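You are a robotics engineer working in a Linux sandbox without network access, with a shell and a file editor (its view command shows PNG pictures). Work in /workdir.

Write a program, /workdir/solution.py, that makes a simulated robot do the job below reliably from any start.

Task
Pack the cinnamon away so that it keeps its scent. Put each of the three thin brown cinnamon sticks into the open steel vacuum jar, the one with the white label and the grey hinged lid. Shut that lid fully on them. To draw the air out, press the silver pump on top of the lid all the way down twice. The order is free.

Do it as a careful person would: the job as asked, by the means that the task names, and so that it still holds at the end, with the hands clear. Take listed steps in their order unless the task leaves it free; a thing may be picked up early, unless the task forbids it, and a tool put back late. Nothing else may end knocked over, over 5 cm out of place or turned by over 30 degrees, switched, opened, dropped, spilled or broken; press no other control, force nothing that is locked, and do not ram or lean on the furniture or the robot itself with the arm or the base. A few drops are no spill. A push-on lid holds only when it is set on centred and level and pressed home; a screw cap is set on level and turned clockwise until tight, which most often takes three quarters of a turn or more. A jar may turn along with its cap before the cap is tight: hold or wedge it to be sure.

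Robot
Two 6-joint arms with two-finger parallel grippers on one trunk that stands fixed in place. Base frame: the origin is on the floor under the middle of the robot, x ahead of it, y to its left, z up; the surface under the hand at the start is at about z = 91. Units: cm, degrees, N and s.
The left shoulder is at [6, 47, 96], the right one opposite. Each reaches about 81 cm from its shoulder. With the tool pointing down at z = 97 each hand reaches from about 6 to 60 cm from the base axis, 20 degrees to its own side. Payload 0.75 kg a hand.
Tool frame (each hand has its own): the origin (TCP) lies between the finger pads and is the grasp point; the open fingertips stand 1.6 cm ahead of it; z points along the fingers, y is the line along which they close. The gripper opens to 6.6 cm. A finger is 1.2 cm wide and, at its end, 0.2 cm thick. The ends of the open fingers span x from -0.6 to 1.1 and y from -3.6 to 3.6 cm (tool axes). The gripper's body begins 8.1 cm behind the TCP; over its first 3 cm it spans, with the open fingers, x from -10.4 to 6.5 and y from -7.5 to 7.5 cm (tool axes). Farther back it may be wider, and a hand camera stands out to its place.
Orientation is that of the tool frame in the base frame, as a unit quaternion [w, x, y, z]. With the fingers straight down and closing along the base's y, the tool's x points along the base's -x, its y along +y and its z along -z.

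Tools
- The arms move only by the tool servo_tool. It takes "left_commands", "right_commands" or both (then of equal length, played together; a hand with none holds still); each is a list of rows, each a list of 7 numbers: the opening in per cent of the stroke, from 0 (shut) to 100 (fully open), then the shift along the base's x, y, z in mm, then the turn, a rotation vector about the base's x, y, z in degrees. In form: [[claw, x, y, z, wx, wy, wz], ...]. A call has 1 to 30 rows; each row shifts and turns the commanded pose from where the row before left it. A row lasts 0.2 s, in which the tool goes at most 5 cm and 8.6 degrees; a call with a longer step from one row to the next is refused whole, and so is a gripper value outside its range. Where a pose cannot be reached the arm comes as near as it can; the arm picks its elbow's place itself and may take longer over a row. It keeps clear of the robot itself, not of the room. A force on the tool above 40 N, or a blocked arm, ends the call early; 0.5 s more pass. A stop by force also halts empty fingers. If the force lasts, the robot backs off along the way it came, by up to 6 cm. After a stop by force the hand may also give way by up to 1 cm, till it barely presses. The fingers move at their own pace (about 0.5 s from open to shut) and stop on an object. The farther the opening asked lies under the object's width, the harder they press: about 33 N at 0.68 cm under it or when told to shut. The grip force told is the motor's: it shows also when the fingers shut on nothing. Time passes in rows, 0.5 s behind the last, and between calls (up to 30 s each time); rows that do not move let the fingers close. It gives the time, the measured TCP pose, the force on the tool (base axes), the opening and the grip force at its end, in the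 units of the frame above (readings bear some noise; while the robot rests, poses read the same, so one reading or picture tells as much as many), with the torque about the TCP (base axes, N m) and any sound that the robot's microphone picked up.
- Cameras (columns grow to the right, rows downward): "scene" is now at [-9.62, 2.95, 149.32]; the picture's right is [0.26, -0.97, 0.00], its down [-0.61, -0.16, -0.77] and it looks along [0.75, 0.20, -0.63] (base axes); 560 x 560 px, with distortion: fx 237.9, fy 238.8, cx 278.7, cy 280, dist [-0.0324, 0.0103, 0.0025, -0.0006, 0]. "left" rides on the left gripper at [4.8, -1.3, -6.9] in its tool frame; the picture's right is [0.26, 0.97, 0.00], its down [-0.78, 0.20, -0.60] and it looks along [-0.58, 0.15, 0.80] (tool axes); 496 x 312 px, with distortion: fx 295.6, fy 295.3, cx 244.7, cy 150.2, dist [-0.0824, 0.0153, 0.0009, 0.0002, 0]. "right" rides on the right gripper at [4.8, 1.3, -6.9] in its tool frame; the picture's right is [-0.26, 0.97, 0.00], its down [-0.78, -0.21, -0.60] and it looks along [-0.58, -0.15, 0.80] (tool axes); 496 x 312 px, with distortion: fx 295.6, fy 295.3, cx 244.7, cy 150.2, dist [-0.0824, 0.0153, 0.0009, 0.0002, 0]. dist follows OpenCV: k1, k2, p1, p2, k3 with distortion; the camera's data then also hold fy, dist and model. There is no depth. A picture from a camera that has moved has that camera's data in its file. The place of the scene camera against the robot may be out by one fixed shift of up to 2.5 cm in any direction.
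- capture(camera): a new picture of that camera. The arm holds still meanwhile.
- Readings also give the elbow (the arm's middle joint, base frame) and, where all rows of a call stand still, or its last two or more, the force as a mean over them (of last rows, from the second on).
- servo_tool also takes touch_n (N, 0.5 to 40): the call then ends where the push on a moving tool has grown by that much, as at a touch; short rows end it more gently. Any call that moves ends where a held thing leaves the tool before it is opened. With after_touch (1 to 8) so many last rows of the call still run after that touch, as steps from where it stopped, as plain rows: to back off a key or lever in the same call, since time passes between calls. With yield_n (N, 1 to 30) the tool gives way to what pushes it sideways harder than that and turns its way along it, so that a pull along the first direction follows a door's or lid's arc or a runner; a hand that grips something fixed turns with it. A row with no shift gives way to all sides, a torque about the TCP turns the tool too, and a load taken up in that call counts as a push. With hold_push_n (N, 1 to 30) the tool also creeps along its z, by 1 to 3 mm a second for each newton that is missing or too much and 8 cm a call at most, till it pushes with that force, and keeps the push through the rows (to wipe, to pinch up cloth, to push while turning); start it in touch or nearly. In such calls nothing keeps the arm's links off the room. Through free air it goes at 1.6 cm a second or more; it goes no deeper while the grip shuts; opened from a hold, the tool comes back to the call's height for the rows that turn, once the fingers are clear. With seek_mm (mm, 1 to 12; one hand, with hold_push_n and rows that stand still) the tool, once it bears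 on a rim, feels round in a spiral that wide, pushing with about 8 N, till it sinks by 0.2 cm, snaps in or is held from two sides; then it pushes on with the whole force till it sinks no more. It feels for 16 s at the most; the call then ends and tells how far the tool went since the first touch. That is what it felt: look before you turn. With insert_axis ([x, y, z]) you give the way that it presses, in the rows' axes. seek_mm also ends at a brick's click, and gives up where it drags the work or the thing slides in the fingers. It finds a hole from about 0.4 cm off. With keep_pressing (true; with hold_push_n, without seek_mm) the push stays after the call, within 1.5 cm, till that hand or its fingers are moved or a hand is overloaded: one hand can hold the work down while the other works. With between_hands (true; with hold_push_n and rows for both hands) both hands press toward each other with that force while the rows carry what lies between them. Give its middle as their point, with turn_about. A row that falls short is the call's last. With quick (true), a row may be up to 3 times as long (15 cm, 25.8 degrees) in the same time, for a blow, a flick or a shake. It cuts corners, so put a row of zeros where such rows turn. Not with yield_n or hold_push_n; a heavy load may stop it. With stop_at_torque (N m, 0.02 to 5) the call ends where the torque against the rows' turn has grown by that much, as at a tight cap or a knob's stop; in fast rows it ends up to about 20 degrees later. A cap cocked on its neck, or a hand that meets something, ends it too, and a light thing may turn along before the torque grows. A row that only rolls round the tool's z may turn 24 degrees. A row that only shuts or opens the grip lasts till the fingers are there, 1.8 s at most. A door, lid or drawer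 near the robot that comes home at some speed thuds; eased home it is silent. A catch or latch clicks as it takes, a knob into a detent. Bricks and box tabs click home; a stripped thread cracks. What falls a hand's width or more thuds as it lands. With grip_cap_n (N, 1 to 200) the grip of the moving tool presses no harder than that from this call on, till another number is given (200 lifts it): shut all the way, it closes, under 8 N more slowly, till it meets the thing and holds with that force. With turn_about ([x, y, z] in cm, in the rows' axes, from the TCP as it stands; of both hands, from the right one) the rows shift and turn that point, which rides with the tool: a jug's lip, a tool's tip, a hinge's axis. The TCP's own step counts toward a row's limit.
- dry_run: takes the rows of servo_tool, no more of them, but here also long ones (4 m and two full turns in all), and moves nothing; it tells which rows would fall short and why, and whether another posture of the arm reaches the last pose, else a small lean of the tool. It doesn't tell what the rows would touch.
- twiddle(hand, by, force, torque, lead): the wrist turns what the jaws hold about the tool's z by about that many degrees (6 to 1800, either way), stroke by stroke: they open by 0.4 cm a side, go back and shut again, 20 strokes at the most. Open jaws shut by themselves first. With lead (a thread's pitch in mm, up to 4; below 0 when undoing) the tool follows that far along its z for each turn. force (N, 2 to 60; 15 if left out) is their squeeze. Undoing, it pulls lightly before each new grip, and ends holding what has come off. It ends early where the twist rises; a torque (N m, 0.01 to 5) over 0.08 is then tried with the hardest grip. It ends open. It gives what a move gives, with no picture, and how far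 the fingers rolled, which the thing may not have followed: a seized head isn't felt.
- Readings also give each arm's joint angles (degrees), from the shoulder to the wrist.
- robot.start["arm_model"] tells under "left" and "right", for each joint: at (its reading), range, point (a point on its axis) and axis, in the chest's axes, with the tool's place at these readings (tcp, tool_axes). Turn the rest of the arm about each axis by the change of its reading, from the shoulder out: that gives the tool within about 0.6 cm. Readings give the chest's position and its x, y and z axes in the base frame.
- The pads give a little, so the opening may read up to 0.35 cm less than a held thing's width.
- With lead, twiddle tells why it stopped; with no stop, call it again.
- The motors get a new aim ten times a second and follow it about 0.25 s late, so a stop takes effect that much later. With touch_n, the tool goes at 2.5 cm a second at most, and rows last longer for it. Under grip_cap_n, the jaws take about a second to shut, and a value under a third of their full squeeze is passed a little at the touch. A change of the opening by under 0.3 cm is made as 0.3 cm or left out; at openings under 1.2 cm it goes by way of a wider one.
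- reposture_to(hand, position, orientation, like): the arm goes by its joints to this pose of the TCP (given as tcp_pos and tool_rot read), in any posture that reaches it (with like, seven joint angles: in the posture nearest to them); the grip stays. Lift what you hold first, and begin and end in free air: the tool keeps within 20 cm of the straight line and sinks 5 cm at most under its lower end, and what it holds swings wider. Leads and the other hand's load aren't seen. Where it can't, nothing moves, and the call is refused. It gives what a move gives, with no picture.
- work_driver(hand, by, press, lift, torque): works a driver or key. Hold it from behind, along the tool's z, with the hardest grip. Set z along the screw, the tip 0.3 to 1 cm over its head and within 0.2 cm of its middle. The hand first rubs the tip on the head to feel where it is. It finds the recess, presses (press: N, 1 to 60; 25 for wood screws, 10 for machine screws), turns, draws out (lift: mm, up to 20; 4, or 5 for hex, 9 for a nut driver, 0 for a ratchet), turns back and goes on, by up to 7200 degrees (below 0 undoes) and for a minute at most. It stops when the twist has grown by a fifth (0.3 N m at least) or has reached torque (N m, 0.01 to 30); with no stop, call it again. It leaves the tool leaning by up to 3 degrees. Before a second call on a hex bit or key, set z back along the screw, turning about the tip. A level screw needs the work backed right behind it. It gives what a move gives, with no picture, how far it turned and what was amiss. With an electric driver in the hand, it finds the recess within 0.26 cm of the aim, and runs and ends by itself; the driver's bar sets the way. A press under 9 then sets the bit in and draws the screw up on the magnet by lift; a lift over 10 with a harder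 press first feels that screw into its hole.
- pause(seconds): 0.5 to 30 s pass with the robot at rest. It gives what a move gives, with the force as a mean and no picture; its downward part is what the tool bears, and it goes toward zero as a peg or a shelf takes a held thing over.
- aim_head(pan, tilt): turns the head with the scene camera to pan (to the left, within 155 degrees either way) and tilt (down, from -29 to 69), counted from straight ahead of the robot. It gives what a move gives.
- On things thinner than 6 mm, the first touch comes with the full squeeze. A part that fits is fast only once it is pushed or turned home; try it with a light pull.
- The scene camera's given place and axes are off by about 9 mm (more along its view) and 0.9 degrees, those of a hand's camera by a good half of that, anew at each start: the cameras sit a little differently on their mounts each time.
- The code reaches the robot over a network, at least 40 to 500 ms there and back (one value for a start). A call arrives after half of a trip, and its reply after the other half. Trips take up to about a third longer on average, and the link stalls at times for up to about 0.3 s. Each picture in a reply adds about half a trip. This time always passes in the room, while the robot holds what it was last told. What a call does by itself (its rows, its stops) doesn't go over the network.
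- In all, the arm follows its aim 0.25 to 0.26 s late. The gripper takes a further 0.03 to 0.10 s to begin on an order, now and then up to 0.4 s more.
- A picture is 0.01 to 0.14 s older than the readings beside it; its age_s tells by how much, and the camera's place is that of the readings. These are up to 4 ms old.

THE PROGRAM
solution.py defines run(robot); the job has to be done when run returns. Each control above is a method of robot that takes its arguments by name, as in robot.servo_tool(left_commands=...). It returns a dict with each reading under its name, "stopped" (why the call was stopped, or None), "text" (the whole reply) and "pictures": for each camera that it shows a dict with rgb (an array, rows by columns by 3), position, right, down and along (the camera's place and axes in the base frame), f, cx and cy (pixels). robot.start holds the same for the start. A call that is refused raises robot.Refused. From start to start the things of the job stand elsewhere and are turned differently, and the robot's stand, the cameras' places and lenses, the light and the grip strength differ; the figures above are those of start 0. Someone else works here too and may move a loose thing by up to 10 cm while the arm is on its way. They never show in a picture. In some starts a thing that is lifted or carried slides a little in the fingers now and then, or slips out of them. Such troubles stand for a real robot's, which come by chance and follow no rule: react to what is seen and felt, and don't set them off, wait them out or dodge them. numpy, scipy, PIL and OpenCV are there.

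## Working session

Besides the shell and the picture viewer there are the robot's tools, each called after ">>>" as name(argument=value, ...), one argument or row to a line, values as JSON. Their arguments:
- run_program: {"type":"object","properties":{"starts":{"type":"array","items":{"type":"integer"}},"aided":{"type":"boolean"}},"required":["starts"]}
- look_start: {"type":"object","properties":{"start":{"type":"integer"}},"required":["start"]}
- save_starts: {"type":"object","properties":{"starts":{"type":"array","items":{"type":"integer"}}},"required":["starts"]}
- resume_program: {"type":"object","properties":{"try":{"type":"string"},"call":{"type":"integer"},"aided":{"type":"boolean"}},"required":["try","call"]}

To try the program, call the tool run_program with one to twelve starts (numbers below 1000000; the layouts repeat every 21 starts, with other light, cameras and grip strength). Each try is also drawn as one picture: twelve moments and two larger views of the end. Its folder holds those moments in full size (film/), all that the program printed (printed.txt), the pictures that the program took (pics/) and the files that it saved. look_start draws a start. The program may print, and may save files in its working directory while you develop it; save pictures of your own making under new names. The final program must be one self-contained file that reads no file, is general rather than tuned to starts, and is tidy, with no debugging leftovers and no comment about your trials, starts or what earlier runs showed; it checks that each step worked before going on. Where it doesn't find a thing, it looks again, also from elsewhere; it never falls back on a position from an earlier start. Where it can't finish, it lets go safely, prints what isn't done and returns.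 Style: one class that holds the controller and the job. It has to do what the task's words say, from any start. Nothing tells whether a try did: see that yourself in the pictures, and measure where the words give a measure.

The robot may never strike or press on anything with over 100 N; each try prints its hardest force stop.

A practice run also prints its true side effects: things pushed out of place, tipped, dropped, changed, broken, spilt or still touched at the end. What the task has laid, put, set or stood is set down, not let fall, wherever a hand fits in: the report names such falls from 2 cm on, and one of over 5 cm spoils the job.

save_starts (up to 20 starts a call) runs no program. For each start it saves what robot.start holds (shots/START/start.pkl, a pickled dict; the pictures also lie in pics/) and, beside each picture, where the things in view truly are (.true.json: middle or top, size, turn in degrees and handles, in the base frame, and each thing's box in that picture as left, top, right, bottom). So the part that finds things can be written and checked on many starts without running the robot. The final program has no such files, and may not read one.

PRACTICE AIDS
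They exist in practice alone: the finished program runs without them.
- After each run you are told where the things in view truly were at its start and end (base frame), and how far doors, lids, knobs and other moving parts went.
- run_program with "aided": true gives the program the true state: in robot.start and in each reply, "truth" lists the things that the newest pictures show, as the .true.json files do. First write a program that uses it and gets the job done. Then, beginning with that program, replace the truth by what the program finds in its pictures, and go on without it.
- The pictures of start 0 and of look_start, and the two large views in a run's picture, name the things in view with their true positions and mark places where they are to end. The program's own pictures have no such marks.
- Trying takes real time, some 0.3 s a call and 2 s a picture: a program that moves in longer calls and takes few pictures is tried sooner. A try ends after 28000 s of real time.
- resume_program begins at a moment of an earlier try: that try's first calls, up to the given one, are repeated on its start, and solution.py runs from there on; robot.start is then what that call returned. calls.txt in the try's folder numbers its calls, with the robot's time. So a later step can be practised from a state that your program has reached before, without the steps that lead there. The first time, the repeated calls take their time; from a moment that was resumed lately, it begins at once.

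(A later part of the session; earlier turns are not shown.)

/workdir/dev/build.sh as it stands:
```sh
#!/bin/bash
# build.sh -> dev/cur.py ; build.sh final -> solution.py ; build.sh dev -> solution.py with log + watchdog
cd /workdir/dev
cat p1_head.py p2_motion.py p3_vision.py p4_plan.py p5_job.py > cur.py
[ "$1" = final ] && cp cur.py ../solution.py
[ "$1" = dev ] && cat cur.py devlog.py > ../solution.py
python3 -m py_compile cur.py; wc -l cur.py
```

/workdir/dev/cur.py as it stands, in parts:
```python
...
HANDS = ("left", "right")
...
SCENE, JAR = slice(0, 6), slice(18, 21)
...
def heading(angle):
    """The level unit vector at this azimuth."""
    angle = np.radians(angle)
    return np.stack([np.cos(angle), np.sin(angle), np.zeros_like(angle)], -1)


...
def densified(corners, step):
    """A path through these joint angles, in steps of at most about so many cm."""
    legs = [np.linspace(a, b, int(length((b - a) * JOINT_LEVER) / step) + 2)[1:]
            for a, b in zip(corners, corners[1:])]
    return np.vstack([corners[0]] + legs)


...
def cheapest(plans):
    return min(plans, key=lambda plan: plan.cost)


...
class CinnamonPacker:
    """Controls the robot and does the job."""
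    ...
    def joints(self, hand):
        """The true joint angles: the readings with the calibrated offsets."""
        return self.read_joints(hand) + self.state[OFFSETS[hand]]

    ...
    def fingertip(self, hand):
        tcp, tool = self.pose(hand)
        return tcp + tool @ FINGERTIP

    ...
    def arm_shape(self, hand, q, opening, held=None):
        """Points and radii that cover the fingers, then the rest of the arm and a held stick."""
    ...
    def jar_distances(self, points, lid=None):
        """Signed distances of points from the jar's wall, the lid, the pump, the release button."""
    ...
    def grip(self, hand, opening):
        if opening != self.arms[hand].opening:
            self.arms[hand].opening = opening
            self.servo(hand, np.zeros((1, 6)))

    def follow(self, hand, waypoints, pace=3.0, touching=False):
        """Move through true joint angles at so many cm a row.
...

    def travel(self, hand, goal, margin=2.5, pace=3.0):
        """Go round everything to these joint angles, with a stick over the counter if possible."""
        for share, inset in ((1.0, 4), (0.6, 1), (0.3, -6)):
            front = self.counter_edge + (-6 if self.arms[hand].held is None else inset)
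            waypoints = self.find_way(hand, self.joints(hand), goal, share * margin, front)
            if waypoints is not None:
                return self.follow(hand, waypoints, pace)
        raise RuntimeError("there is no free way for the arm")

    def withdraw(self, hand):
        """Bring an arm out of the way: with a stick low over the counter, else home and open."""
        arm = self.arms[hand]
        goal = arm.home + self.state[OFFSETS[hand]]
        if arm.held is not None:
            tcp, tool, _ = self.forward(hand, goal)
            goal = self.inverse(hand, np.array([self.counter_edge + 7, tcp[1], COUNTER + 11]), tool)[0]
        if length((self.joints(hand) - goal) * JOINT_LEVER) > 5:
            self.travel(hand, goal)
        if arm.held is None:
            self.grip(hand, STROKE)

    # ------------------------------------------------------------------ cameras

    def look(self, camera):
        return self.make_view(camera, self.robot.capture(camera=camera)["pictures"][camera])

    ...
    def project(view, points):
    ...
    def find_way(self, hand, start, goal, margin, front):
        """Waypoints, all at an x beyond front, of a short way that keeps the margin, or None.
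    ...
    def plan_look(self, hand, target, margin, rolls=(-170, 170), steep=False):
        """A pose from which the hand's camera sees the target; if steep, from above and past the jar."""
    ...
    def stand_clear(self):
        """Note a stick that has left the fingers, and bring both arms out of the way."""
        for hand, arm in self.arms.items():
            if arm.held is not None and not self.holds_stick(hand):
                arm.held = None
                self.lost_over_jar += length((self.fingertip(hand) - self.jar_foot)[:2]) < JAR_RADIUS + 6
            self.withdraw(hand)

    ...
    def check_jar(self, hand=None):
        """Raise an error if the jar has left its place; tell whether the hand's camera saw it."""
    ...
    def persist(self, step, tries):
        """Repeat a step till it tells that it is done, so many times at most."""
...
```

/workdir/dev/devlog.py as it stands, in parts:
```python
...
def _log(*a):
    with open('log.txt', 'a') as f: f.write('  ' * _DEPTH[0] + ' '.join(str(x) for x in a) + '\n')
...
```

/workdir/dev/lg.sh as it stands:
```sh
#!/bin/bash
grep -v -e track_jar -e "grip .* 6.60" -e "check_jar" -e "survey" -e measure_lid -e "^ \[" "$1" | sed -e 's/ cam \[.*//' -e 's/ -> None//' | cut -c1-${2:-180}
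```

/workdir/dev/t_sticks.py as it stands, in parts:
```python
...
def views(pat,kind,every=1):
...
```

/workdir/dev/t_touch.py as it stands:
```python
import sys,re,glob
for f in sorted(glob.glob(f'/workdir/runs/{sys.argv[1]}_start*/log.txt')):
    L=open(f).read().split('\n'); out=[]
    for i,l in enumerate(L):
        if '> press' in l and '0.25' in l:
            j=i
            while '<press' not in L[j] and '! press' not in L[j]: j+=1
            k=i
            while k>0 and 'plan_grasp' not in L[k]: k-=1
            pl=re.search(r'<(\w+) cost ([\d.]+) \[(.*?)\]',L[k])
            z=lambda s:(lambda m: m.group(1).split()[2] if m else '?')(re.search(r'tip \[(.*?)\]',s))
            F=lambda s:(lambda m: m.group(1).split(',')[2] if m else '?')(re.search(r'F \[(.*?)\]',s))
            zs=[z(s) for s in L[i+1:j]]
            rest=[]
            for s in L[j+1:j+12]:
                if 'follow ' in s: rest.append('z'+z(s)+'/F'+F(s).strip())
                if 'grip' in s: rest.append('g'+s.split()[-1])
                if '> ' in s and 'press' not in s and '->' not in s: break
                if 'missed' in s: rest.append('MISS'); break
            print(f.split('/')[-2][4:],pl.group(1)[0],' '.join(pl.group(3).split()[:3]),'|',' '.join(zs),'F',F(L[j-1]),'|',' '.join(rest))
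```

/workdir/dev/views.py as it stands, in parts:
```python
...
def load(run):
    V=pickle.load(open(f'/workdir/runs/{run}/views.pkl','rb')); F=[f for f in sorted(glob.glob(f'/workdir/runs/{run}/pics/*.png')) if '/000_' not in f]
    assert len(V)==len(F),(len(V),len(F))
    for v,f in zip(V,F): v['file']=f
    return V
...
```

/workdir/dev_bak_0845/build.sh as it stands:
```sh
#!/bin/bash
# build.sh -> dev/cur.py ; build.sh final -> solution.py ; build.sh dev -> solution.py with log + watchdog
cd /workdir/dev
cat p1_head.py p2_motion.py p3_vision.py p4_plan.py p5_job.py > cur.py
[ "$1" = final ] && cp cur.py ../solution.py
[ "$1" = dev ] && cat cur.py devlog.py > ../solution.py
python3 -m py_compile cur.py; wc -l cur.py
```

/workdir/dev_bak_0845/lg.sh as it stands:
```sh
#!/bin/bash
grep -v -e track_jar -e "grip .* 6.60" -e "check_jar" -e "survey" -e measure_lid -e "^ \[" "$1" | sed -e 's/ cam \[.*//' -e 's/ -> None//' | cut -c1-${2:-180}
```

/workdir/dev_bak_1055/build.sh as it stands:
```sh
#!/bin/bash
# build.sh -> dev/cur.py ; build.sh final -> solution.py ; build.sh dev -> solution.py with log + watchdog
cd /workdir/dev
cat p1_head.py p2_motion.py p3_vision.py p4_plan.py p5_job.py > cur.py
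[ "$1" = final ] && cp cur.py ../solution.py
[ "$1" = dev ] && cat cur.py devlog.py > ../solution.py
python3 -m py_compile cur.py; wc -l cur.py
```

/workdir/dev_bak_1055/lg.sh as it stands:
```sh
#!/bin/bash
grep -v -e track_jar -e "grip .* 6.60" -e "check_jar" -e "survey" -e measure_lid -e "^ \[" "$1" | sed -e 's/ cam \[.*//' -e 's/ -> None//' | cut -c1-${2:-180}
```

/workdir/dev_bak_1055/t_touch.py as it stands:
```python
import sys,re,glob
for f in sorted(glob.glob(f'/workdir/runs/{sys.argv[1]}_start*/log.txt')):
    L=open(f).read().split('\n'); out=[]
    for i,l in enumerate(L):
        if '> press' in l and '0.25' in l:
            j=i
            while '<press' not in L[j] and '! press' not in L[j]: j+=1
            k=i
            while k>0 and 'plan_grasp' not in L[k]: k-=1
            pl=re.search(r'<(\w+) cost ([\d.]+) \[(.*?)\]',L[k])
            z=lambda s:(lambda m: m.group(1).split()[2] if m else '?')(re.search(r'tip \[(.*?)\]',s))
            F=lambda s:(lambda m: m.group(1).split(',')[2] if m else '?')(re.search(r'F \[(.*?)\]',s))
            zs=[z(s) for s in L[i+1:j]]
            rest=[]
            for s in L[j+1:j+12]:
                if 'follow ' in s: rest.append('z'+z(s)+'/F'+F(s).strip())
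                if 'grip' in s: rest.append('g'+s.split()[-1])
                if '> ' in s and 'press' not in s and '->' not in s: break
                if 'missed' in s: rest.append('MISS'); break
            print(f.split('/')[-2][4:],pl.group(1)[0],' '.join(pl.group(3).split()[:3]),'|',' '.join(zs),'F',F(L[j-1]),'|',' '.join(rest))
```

```bash
cd /workdir; ls runs/014_start88 runs/014_start88/film; python3 dev/t_touch.py 014; grep -h -e '^!' -e TEXT runs/014_*/log.txt | cut -c1-150 | sort | uniq -c
```

```text
runs/014_start88:
calls.txt
film
film.png
log.txt
pics
printed.txt
solution.py
views.pkl

runs/014_start88/film:
00_0s.png
01_17s.png
02_28s.png
03_54s.png
04_65s.png
05_94s.png
06_105s.png
07_151s.png
08_180s.png
09_220s.png
10_238s.png
11_257s.png
start109 l 0.4 -0. -0. | 91.04 91.01 F  19.5 | z91.06/F-7.9 g1.51 g0.73 z94.93/F-9.6
start109 r -0.1 -0. 0.1 | 91.01 90.96 F  17.4 | z90.96/F-8.3 g1.51 g0.78 z94.95/F-9.7
start109 r -47.6 2.8 -26.3 | 91.25 91.27 F  10.5 | z91.3/F-6.6 z91.42/F-0.8 z93.88/F-3.5
start109 l -0.8 -4. 18.2 | 91.22 91.27 F  16.1 | z91.58/F-7.5 z91.38/F4.8 g1.51 g0.73 z94.79/F-9.0
start130 r -0.5 0. -0.6 | 91. 90.95 F  15.9 | z91.1/F-5.1 g1.5 g0.8 z94.99/F-9.1
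start130 l -0.1 -0. -0.2 | 90.97 90.92 F  16.0 | z91.06/F-8.1 g1.5 g0.75 z94.91/F-9.3
start130 r -48.2 -0.4 -20.3 | 91.16 91.1 91.08 F  12.3 | z91.21/F-8.4 z91.29/F-1.2 z93.95/F-4.7
start130 l -4.5 -3.8 10. | 91.04 91.06 F  17.6 | z91.15/F-7.1 g1.5 g0.68 z94.91/F-8.7
start68 l 0.1 -0. 0.4 | 91. 90.98 F  20.1 | z91.11/F-4.5 g1.5 g0.83 z94.62/F-9.3
start68 l 34.5 0.1 -14.1 | 91.07 91.05 F  17.2 | z91.19/F-5.9 g1.47 g0.9 z94.08/F-9.5
start68 r 36.1 -2.3 33.3 | 91.37 91.34 F  14.8 | z91.44/F-8.3 g1.5 g0.9 z94.12/F-3.3
start69 l 0. 0. 0.2 | 90.94 90.94 F  18.1 | z91.01/F-6.7 g1.52 g0.7 z94.9/F-9.4
start69 r 20.4 0.1 10.7 | 91.36 91.35 F  24.8 | z91.4/F-10.4 g1.52 g0.67 z94.66/F-9.9
start69 l 30.3 0.4 -12.2 | 91.27 91.25 F  14.7 | z91.44/F-6.4 z91.42/F3.6 g1.52 g0.78 z94.75/F-8.3
start70 r 0.2 -0. 0.2 | 91.02 90.95 F  12.1 | z91.07/F-8.7 g1.5 g0.68 z94.99/F-9.6
start70 l -2.1 -0.1 0. | 91.17 91.2 F  19.4 | z91.2/F-7.6 g1.5 g0.75 z95.16/F-8.7
start70 l -20.1 -0.2 -1.1 | 91.31 91.26 F  17.1 | z91.38/F-8.5 g1.46 g0.68 z94.84/F-9.0
start71 l 1.4 0.1 -0.3 | 90.97 90.68 90.63 F  12.3 | z90.82/F-5.8 z90.75/F3.1 g1.5 g0.74 z95.29/F-7.4
start71 r 30.4 -0.4 11.9 | 91.22 91.23 F  23.7 | z91.46/F-3.4 z91.25/F11.8 g1.57 g0.69 z94.33/F-9.7
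start71 l 37.2 0.6 -33.2 | 90.96 90.82 90.77 F  11.0 | z90.86/F-6.7 g1.48 g0.76 z94.2/F-2.2
start88 l -0.4 0. -0.1 | 91.05 91.07 F  19.3 | z91.19/F-7.0 g1.51 g0.81 z94.86/F-8.9
start88 r 0.1 -0. -0. | 90.99 91.02 F  17.2 | z91.02/F-9.3 g1.51 g0.86 z95.15/F-9.5
start88 r -45.3 -3.8 -15.9 | 91.28 91.28 F  9.9 | z91.32/F-9.0 z91.54/F0.6 z93.93/F-4.2
start88 l -1.5 -3.2 13.1 | 91.29 91.28 F  15.0 | z91.71/F-6.3 z91.4/F5.4 g1.49 g0.76 z94.83/F-8.6
start92 l 1.1 -0. -0.7 | 91.01 90.99 F  15.2 | z91.23/F-6.7 z91.21/F1.5 g1.5 g0.72 z95.19/F-7.3
start92 r 29. -0.4 10.3 | 91.13 91.13 F  18.5 | z91.17/F-8.8 g1.5 g0.67 z94.6/F-10.2
start92 l 37.2 1.3 -35.6 | 91.41 91.33 F  15.1 | z91.63/F-5.8 z91.51/F4.7 g1.37 g0.82 z94.14/F-2.0
     11     TEXT heard: thud
```

View /workdir/runs/014_start88/film.png

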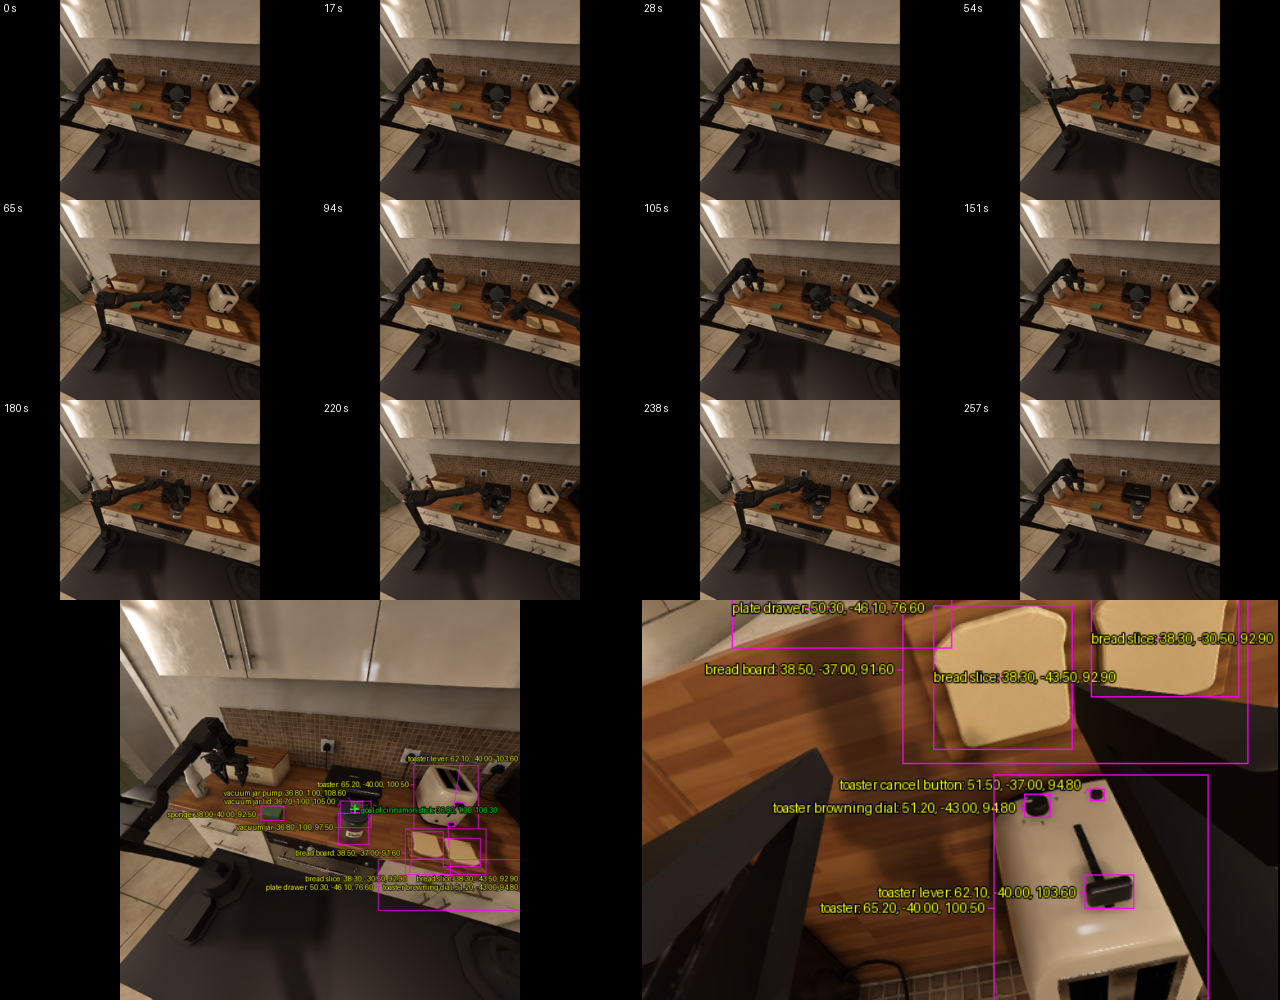

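```bash
cd /workdir; for f in runs/014_*/log.txt; do echo "== $f"; grep -B3 -A1 TEXT $f | grep -v track_jar | cut -c1-150 | grep -A1 -B1 TEXT; done | head -70; dev/lg.sh runs/014_start88/log.txt 170 | sed -n '/plan_nudging/,/> place/p' | head -60
```

```text
== runs/014_start109/log.txt
    <check_jar -> False 
    TEXT heard: thud
    grip left 1.90 -> None 1.92
== runs/014_start130/log.txt
    <check_jar -> False 
    TEXT heard: thud
    grip left 1.90 -> None 1.92
== runs/014_start68/log.txt
    <check_jar -> False 
    TEXT heard: thud
    grip left 1.90 -> None 1.92
--
  > press right [ 37.84   4.61 106.94] arr(3, 3) 0.15 0.50 3 t=221
    TEXT heard: thud
    follow right arr(4, 6) -> None tip [ 38.81   4.98 106.09] err [-0.2   0.08  0.25] F [-1.0, -1.9, 6.7] w 0.0 t 226.9
== runs/014_start69/log.txt
    <check_jar -> False 
    TEXT heard: thud
    grip left 1.90 -> None 1.89
== runs/014_start70/log.txt
    <check_jar -> False 
    TEXT heard: thud
    grip left 1.90 -> None 1.94
--
  > press left [ 37.55  -4.71 107.3 ] arr(3, 3) 0.15 0.50 3 t=208
    TEXT heard: thud
    follow left arr(3, 6) -> None tip [ 38.52  -5.06 106.27] err [0.02 0.12 0.21] F [-1.5, 4.7, 4.3] w 0.0 t 213.6
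== runs/014_start71/log.txt
    <check_jar -> False 
    TEXT heard: thud
    grip left 1.90 -> None 1.9
--
    <check_jar -> False 
    TEXT heard: thud
    grip left 1.90 -> None 1.95
== runs/014_start88/log.txt
    <check_jar -> False 
    TEXT heard: thud
    grip left 1.90 -> None 1.89
== runs/014_start92/log.txt
    <check_jar -> False 
    TEXT heard: thud
    grip left 1.90 -> None 1.92
  plan_nudging left [44.35 13.38 46.47  0.86] -> <left cost 0.8 [ -30.1   33.2 -132.7    5.2]> 
  plan_nudging right [44.35 13.38 46.47  0.86] -> <right cost 1173.0 [ 66.8  48.3 -56.7   6.2]> 
  plan_nudging left [44.35 13.38 46.47  0.86] -> <left cost 3.0 [ -28.8   37.4 -125.4    4.7]> 
  plan_nudging right [44.35 13.38 46.47  0.86] -> <right cost 1128.8 [ 55.1  48.5 -26.2   6.2]> 
  plan_nudging left [44.35 13.38 46.47  0.86] -> <left cost 0.9 [-13.7  36.6 -94.3   5.2]> 
  plan_nudging right [44.35 13.38 46.47  0.86] -> <right cost 1705.6 [ 18.9  52.  -52.7   4.3]> 
  plan_nudging left [44.35 13.38 46.47  0.86] -> <left cost 2.1 [ -15.3   37.7 -103.1    5. ]> 
  plan_nudging right [44.35 13.38 46.47  0.86] -> <right cost 1727.0 [56.3 52.  41.8  4.2]> 
  plan_grasp left [  46.05   12.49 -101.82] -> <left cost 12.4 [-46.5  -3.7  43.7  -1.2   0.4]> 
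  plan_grasp right [  46.05   12.49 -101.82] -> <right cost 1236.9 [-48.1  -3.7 -37.   -1.3   0.8]> 
  plan_grasp left [  43.35   15.17 -167.56] -> <left cost 1.4 [-20.1  -0.8 -25.9   0.4   0.8]> 
  plan_grasp right [  43.35   15.17 -167.56] -> <right cost 1204.4 [-48.9   2.8  23.   -1.8   0.6]> 
  plan_grasp left [45.33 11.73 14.66] -> <left cost 7.9 [ 36.5   1.8 -48.8   0.4   0.7]> 
  plan_grasp right [45.33 11.73 14.66] -> <right cost 1104.5 [-48.   -0.8  31.   -1.4   0.5]> 
  plan_grasp left [42.61 14.28 78.94] -> <left cost 2.9 [35.5 -1.4 33.   0.3  0. ]> 
  plan_grasp right [42.61 14.28 78.94] -> <right cost 1104.0 [-45.3  -3.8 -15.9  -1.8   0.4]> 
  > nudge <left cost 3.0 [ -28.8   37.4 -125.4    4.7]> t=116
    grip left 0 0.0
    > travel left [ 47.59  13.41 101.61 -22.32  31.   159.9 ] t=130
      follow left arr(2, 6) tip [44.59 11.41 94.21] err [0.12 0.53 0.13] F [-8.5, 9.7, 0.8] w 0.0 t 134.4
      follow_jar <scene#25> -> True jar [36.62  1.47 15.09]
    follow left [ 47.59  13.41 101.61 -22.32  31.   159.9 ] tip [44.4  10.77 94.04] err [-0.07 -0.12 -0.04] F [1.3, -1.5, 6.5] w 0.0 t 136.0
    > press left [45.48 10.61 92.16] arr(3, 3) 0.50 0.25 6 t=136
      follow left arr(4, 6) tip [46.36  9.8  91.28] err [ 0.03 -0.05  0.28] F [-9.8, 10.0, 1.3] w 0.0 t 138.5
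      follow left [[ 46.66  19.61  99.23 -24.08  27.15 161.43]] tip [46.58  9.72 91.28] err [ 0.25 -0.14  0.53] F [2.6, -5.2, 9.9] w 0.0 t 139.6
    <press -> True 
    follow left [[ 46.66  19.14  98.84 -23.41  27.95 160.67]] tip [46.44  9.86 91.32] err [ 0.11 -0.    0.05] F [-0.4, 0.7, -9.0] w 0.0 t 141.1
    follow left arr(5, 6) tip [43.42 12.53 91.54] err [ 0.06 -0.15  0.36] F [11.1, -12.5, 0.6] w 0.0 t 144.1
    follow left arr(4, 6) tip [41.46 13.64 93.93] err [-0.03 -0.07 -0.14] F [11.0, -11.4, -4.2] w 0.0 t 145.6
<pack_stick -> False 
> pack_stick t=146
    > travel left [ -0.83 -19.25  90.64   0.21 110.99   1.21] t=146
      follow left [[ -0.83 -19.25  90.64   0.21 110.99   1.21]] tip [ 29.42  47.03 114.19] err [ 0.39 -0.22 -0.15] F [1.6, -0.1, -7.1] w 0.0 t 149.8
    follow_jar <scene#26> -> True jar [36.62  1.47 15.09]
  find_sticks <scene#26> -> [[42.15 15.1  46.1   0.83]] 
  plan_grasp left [42.15 15.1  46.1   0.83] -> <left cost 4.7 [-1.2 -3.2 15.1  0.4  0.3]> 
  plan_grasp right [42.15 15.1  46.1   0.83] -> <right cost 1102.6 [-48.2   3.8  17.1  -1.9   0.2]> 
  plan_placing left [[ 4.24  0.    1.22]
  > pick <left cost 4.7 [-1.2 -3.2 15.1  0.4  0.3]> t=151
    grip left 3.43 3.4
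    > travel left [ 41.54  23.02  75.77  -1.88  78.39 103.06] t=155
      follow left arr(2, 6) tip [42.14 15.71 95.34] err [-0.1   0.25  0.2 ] F [-11.5, 11.3, -2.7] w 3.4 t 158.9
      follow_jar <scene#27> -> True jar [36.62  1.47 15.09]
    find_sticks <left#28> [42.15 15.1  46.1   0.83] -> [[42.32 15.14 47.12  1.  ]] 
    plan_grasp left [42.32 15.14 47.12  1.  ] -> <left cost 4.7 [-1.5 -3.2 13.1  0.4  0.2]> 
    grip left 3.36 3.4
    follow left arr(3, 6) tip [42.44 15.4  93.03] err [-0.03 -0.02 -0.12] F [1.8, -2.2, 6.3] w 3.4 t 163.7
    > press left [42.64 15.68 92.46] arr(3, 3) 0.50 0.25 6 t=164
      follow left arr(3, 6) tip [42.81 15.3  91.29] err [ 0.22 -0.11  0.44] F [4.9, -5.9, 14.1] w 3.4 t 165.4
      follow left [[ 41.41  25.61  80.5   -2.22  71.08 102.37]] tip [42.9  15.31 91.28] err [ 0.31 -0.1   0.68] F [3.8, -4.8, 15.0] w 3.4 t 166.2
    <press -> True 
    follow left [[ 41.41  25.24  79.75  -2.21  72.2  102.33]] tip [42.77 15.36 91.71] err [ 0.18 -0.05  0.43] F [-4.1, 3.3, -6.3] w 3.4 t 167.5
    follow left [[ 41.41  25.32  79.92  -2.21  71.95 102.34]] tip [42.74 15.45 91.4 ] err [0.15 0.04 0.27] F [6.2, -7.7, 5.4] w 3.4 t 168.6
    grip left 1.50 1.49
    grip left 0 0.76
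    follow left arr(5, 6) tip [42.39 15.31 94.83] err [ 0.04 -0.12 -0.31] F [1.3, -0.4, -8.6] w 0.73 t 172.6
  plan_placing left [[ 4.16  0.    1.2 ]
  > place <left cost 3.4 [-72.3  37.8  -3.8  -0.2  -0.5   1.3   0.2]> t=173
```

```bash
cd /workdir; cat > dev/exp_indicator.py <<'EOF'

def _peek(self, name):
    self.stand_clear()
    plan = cheapest(self.plan_look(h, self.jar_foot + 15 * Z, 3.0, steep=True) for h in HANDS)
    self.travel(plan.hand, plan.q[0]); v = self.look(plan.hand)
    c = self.project(v, self.jar_foot + 15 * Z).astype(int)
    cv2.imwrite(f'peek_{name}.png', v.rgb[..., ::-1]); print(name, c)
    self.stand_clear()
def _work(self):
    global PUMP_STROKES
    self.persist(self.calibrate, 3); self.persist(self.shut_lid, 5); _peek(self, 0)
    for n in (1, 2, 3):
        PUMP_STROKES = n; self.persist(self.work_pump, 5); _peek(self, n)
CinnamonPacker.work = _work
EOF
cat dev/cur.py dev/devlog.py dev/exp_indicator.py > solution.py
```

```text
(no output)
```

>>> run_program(
  starts=[7],
  aided=true,
)

```text
start 7: the program ran to its end; ended at 167 s after 80 calls; force stops 0; side effects: none; picture: runs/015_start7/film.png
truly, at the start (base frame, cm): cinnamon stick middle [45.7, 22.8, 91.4], turned -87.0 degrees; vacuum jar middle [40.3, -0.8, 97.5], turned 6.0 degrees; cinnamon stick middle [46.9, 15.1, 91.4], turned 28.0 degrees; cinnamon stick middle [37.9, -17.4, 91.4], turned -28.0 degrees; vacuum jar lid middle [39.4, 8.3, 109.6], turned to 110.0 degrees (shut 0.0, open 110.0); vacuum jar pump middle [39.0, 11.6, 108.3], slid to -0.0 (shut 0.0, open 2.0); bread slice middle [38.3, -48.5, 92.9]; bread board middle [38.5, -42.0, 91.6], turned 90.0 degrees; bread slice middle [38.3, -35.5, 92.9]; sponge middle [38.0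, 35.0, 92.5]; toaster browning dial middle [51.2, -48.0, 94.8], turned to 100.0 degrees (shut 0.0, open 250.0); toaster cancel button middle [51.5, -42.0, 94.8], slid to -0.0 (shut 0.0, open 0.2); toaster lever middle [62.1, -45.0, 103.6], slid to -0.0 (shut 0.0, open 7.6); toaster middle [65.2, -45.0, 100.5], turned -90.0 degrees; spray bottle middle [43.0, 84.0, 104.5], turned -150.0 degrees; spray bottle trigger middle [46.2, 85.8, 113.5], turned to -0.0 degrees (shut 0.0, open 20.0)
truly, at the end (base frame, cm): cinnamon stick middle [45.7, 22.8, 91.4], turned -87.0 degrees; vacuum jar middle [40.3, -0.8, 97.5], turned 6.0 degrees; cinnamon stick middle [46.9, 15.1, 91.4], turned 28.0 degrees; cinnamon stick middle [37.9, -17.4, 91.4], turned -28.0 degrees; vacuum jar lid middle [40.3, -0.9, 105.0], turned to -0.0 degrees (shut 0.0, open 110.0); vacuum jar pump middle [40.3, -0.8, 108.6], slid to -0.0 (shut 0.0, open 2.0); bread slice middle [38.3, -48.5, 92.9]; bread board middle [38.5, -42.0, 91.6], turned 90.0 degrees; bread slice middle [38.3, -35.5, 92.9]; sponge middle [38.0, 35.0, 92.5]; toaster browning dial middle [51.2, -48.0, 94.8], turned to 100.0 degrees (shut 0.0, open 250.0); toaster cancel button middle [51.5, -42.0, 94.8], slid to -0.0 (shut 0.0, open 0.2); toaster lever middle [62.1, -45.0, 103.6], slid to -0.0 (shut 0.0, open 7.6); toaster middle [65.2, -45.0, 100.5], turned -90.0 degrees; spray bottle trigger middle [46.2, 85.8, 113.5], turned to -0.0 degrees (shut 0.0, open 20.0); spray bottle middle [43.0, 84.0, 104.5], turned -150.0 degrees
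truly, parts that move: vacuum jar lid turns from 0 (shut) to 110 (open) degrees: 110 at the start, -0 to 110 on the way, -0 at the end; vacuum jar pump slides from 0 (shut) to 20 (open) mm: -0 at the start, -0 to 20 on the way, -0 at the end; toaster browning dial turns from 0 (shut) to 250 (open) degrees: 100 at the start, 100 to 100 on the way, 100 at the end; toaster cancel button slides from 0 (shut) to 2 (open) mm: -0 at the start, -0 to -0 on the way, -0 at the end; toaster lever slides from 0 (shut) to 76 (open) mm: -0 at the start, -0 to -0 on the way, -0 at the end; spray bottle trigger turns from 0 (shut) to 20 (open) degrees: -0 at the start, -0 to -0 on the way, -0 at the end; sandwich press plate turns from 0 (shut) to 100 (open) degrees: -0 at the start, -0 to -0 on the way, -0 at the end; dishwasher program dial turns from 0 (shut) to 240 (open) degrees: 0 at the start, 0 to 0 on the way, 0 at the end
0 [238 108]
1 [236 109]
2 [249  96]
3 [242  95]
end: packed 0 strokes 3 t 167.4 pics 28
```

```bash
cd /workdir; dev/build.sh dev; python3 - <<'EOF'
import cv2,numpy as np
T=[]
for n,c in enumerate([(238,108),(236,109),(249,96),(242,95)]):
    im=cv2.imread(f'runs/015_start7/peek_{n}.png'); x,y=c; im=cv2.copyMakeBorder(im,20,20,20,20,0)
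    cr=im[y+20-95:y+20+95,x+20-95:x+20+95]; cr=(255*(cr/255.)**0.6).astype(np.uint8); T.append(cv2.resize(cr,None,fx=1.7,fy=1.7))
cv2.imwrite('dev/m.png',np.hstack(T))
EOF
```

```text
1355 cur.py
```

View /workdir/dev/m.png

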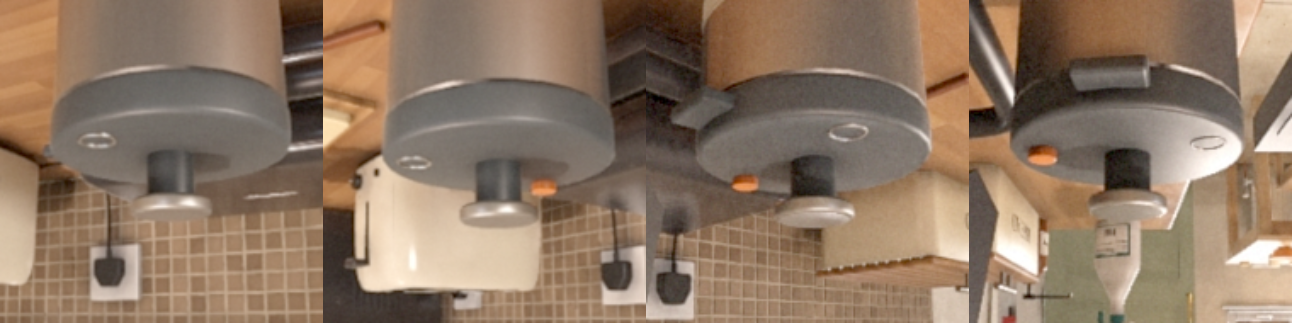

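```bash
cd /workdir; python3 - <<'EOF'
import cv2,numpy as np
im=cv2.imread('dev/m.png'); T=[cv2.resize(im[y-22:y+22,x-32:x+32],None,fx=4,fy=4,interpolation=cv2.INTER_CUBIC) for x,y in ((97,141),(414,163),(848,133),(1207,144))]
cv2.imwrite('dev/m.png',np.hstack(T))
EOF
```

```text
(no output)
```

View /workdir/dev/m.png

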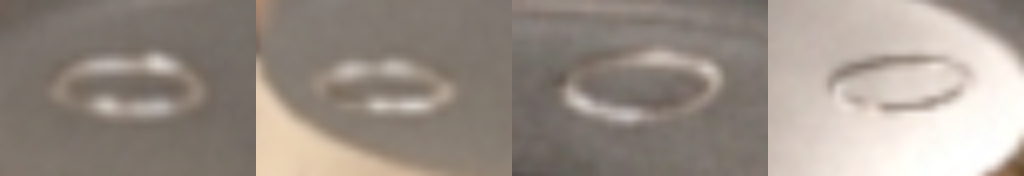

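```bash
cd /workdir; python3 - <<'EOF'
import pickle
V=pickle.load(open('runs/015_start7/views.pkl','rb'))
names={}
for i,v in enumerate(V):
    for t in v['truth'] or []: names.setdefault(t['name'],(i,t))
print(list(names))
for k,(i,t) in names.items():
    if 'jar' in k or 'air' in k: print(i,{a:b for a,b in t.items() if a!='box'})
EOF
grep -A12 "> press" runs/015_start7/log.txt | grep -e follow -e TEXT | grep -v jar | cut -c1-190 | tail -12
```

```text
['cinnamon stick', 'vacuum jar', 'vacuum jar lid', 'vacuum jar pump', 'bread slice', 'bread board', 'sponge', 'toaster browning dial', 'toaster cancel button', 'toaster lever', 'toaster', 'spray bottle', 'spray bottle trigger', 'sandwich press plate', 'dishwasher program dial', 'plate drawer', 'sandwich press', 'bread bin lid', 'dishwasher power button', 'air release button', 'sandwich press switch']
0 {'name': 'vacuum jar', 'centre': [40.3, -0.8, 97.5], 'size': [11.6, 11.2, 13.0], 'yaw': 6.0, 'tilt': 0, 'foot_top_z': [91.0, 104.0]}
0 {'name': 'vacuum jar lid', 'centre': [39.4, 8.3, 109.6], 'handles': [[39.2, 10.3, 116.0]], 'moves': 'turns', 'axis': [-0.99, -0.1, 0.0], 'pivot': [39.7, 5.3, 104.1], 'now': 110.0, 'shut_open': [0.0, 110.0]}
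0 {'name': 'vacuum jar pump', 'centre': [39.0, 11.6, 108.3], 'handles': [[39.0, 11.9, 108.2]], 'moves': 'slides', 'axis': [0.1, -0.93, 0.34], 'now': -0.0, 'shut_open': [0.0, 2.0]}
19 {'name': 'air release button', 'centre': [44.4, -1.9, 106.3], 'handles': [[44.4, -1.9, 106.6]], 'moves': 'slides', 'axis': [0.0, 0.0, -1.0], 'now': -0.0, 'shut_open': [0.0, 0.3]}
  follow right arr(7, 6) -> None tip [ 40.09  -0.85 110.86] err [-0.29 -0.01 -0.1 ] F [-12.6, -17.6, -11.3] w 0.0 t 92.0
        follow right arr(2, 6) -> None tip [ 30.26 -46.48 114.16] err [0.33 0.25 0.08] F [12.0, 1.0, 9.6] w 0.0 t 96.4
    follow right arr(5, 6) -> None tip [ 40.24  -0.89 107.3 ] err [-0.14 -0.04  1.35] F [10.1, 15.1, 11.8] w 0.0 t 116.2
    follow right [[53.26 16.   76.41 -0.86 48.7  91.47]] -> None tip [ 40.31  -0.86 106.76] err [-0.06 -0.    1.61] F [6.5, 11.2, 15.2] w 0.0 t 117.4
    follow right [[53.26 16.09 77.8  -0.88 47.21 91.5 ]] -> None tip [ 40.35  -0.83 106.75] err [-0.03  0.02  2.39] F [5.7, 8.1, 21.7] w 0.0 t 118.8
  follow right arr(7, 6) -> None tip [ 40.42  -0.92 110.92] err [ 0.05 -0.07 -0.03] F [-13.4, -17.4, -11.6] w 0.0 t 121.2
        follow right arr(2, 6) -> None tip [ 29.92 -46.58 114.12] err [-0.01  0.15  0.04] F [12.8, 1.1, 9.1] w 0.0 t 125.5
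    follow right arr(5, 6) -> None tip [ 40.33  -0.91 107.25] err [-0.04 -0.05  1.29] F [11.0, 17.8, 11.5] w 0.0 t 146.4
    follow right [[53.54 16.04 76.31 -1.83 48.87 92.89]] -> None tip [ 40.31  -0.86 106.79] err [-0.06 -0.01  1.63] F [5.0, 7.8, 10.4] w 0.0 t 147.7
    follow right [[53.54 16.13 77.71 -1.87 47.38 92.96]] -> None tip [ 40.34  -0.85 106.82] err [-0.03  0.    2.46] F [2.4, 5.7, 19.8] w 0.0 t 149.1
  follow right arr(7, 6) -> None tip [ 40.44  -0.93 110.86] err [ 0.07 -0.08 -0.1 ] F [-13.0, -16.9, -12.2] w 0.0 t 151.5
        follow right arr(2, 6) -> None tip [ 30.34 -46.67 114.02] err [ 0.41  0.06 -0.06] F [11.6, 0.8, 9.9] w 0.0 t 155.8
```

```bash
cd /workdir; python3 - <<'EOF'
p='dev/p2_motion.py'; s=open(p).read()
old=s[s.index("    def travel("):s.index("    def withdraw(")]
new='''    def travel(self, hand, goal, margin=2.5, pace=3.0):
        """Go round everything to these joint angles, with a stick over the counter if possible.

        On coming near the jar, stop to see that it still stands where it stood.
        """
        arm = self.arms[hand]
        for share, inset in ((1.0, 4), (0.6, 1), (0.3, -6)):
            front = self.counter_edge + (-6 if arm.held is None else inset)
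            waypoints = self.find_way(hand, self.joints(hand), goal, share * margin, front)
            if waypoints is not None:
                break
        else:
            raise RuntimeError("there is no free way for the arm")
        path = densified(np.vstack([self.joints(hand), waypoints]), 0.5)
        points, radii = self.arm_shape(hand, path, arm.opening, arm.held)
        room = (np.minimum.reduce(self.jar_distances(points)) - radii).min(1)
        stops = [np.argmax(room < near) for near in (11.0, 5.0) if room[0] > near + 1 > room.min() + 2]
        *legs, last = np.split(path[1:], stops)
        for leg in legs:
            self.follow(hand, leg, pace)
            self.check_jar()
        self.follow(hand, last, pace)

'''
s=s.replace(old,new); open(p,'w').write(s)
EOF
cat > dev/exp_trouble.py <<'EOF'

_R = np.random.default_rng(int(abs(_tm.time() * 1000)) % 100000)
_N = dict(place=0, grasp=0, shut=0, pump=0, carry=0)
def _shove(self):
    d = _R.uniform(5, 10) * heading(_R.uniform(0, 360))[:2]; self.state[JAR] += np.r_[d, _R.uniform(-20, 20)]; _log('SHOVE', d)
def _hook(name, fn):
    f = getattr(CinnamonPacker, name)
    setattr(CinnamonPacker, name, lambda self, *a, **k: fn(self, f, *a, **k))
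def _h_pick(self, f, plan):
    f(self, plan); _N['place'] += 1
    if _N['place'] == 1: _shove(self)
_hook('pick', _h_pick)
def _h_grasp(self, f, sticks):
    _N['grasp'] += 1
    if _N['grasp'] == 1:
        d = _R.uniform(3, 8) * heading(_R.uniform(0, 360))[:2]; sticks = [s + np.r_[d, 30, 0] for s in sticks]; _log('SHIFT', d)
    return f(self, sticks)
_hook('choose_grasp', _h_grasp)
def _h_check(self, f, *a):
    for h, arm in self.arms.items():
        if arm.held is not None and self.packed == 1 and not _N['carry']:
            _N['carry'] = 1; o = arm.opening; self.grip(h, 2.0); self.grip(h, o); _log('SLIP', self.fingertip(h)); raise RuntimeError('slipped')
    return f(self, *a)
_hook('check_jar', _h_check)
def _h_shut(self, f, hand):
    _N['shut'] += 1
    if _N['shut'] == 1: _shove(self)
    return f(self, hand)
_hook('plan_shutting', _h_shut)
def _h_pump(self, f, hand, *a):
    _N['pump'] += 1
    if _N['pump'] == 1: _shove(self)
    return f(self, hand, *a)
_hook('plan_pumping', _h_pump)
EOF
dev/build.sh; export OMP_NUM_THREADS=1; (timeout 550 python3 dev/sim.py 0 4 0 > /tmp/a.txt 2>&1 &  timeout 550 python3 dev/sim.py 4 8 0 > /tmp/b.txt 2>&1; wait); cat /tmp/a.txt /tmp/b.txt;  cat dev/cur.py dev/devlog.py dev/exp_trouble.py > solution.py; python3 -m py_compile solution.py
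```

```text
1369 cur.py
0 inside 3 lid 0.0 strokes 2 minc 1.38 t 181 calls 89 cpu 23
1 inside 3 lid 0.0 strokes 2 minc 1.28 t 183 calls 95 cpu 27
2 inside 3 lid 0.0 strokes 2 minc 1.33 t 185 calls 91 cpu 23
3 inside 3 lid 0.0 strokes 2 minc 1.31 t 183 calls 89 cpu 18
4 inside 3 lid 0.0 strokes 2 minc 1.32 t 206 calls 104 cpu 37
5 inside 3 lid 0.0 strokes 2 minc 1.18 t 187 calls 92 cpu 27
6 inside 3 lid 0.0 strokes 2 minc 0.94 t 178 calls 88 cpu 26
7 inside 3 lid 0.0 strokes 2 minc 1.26 t 197 calls 97 cpu 21
```

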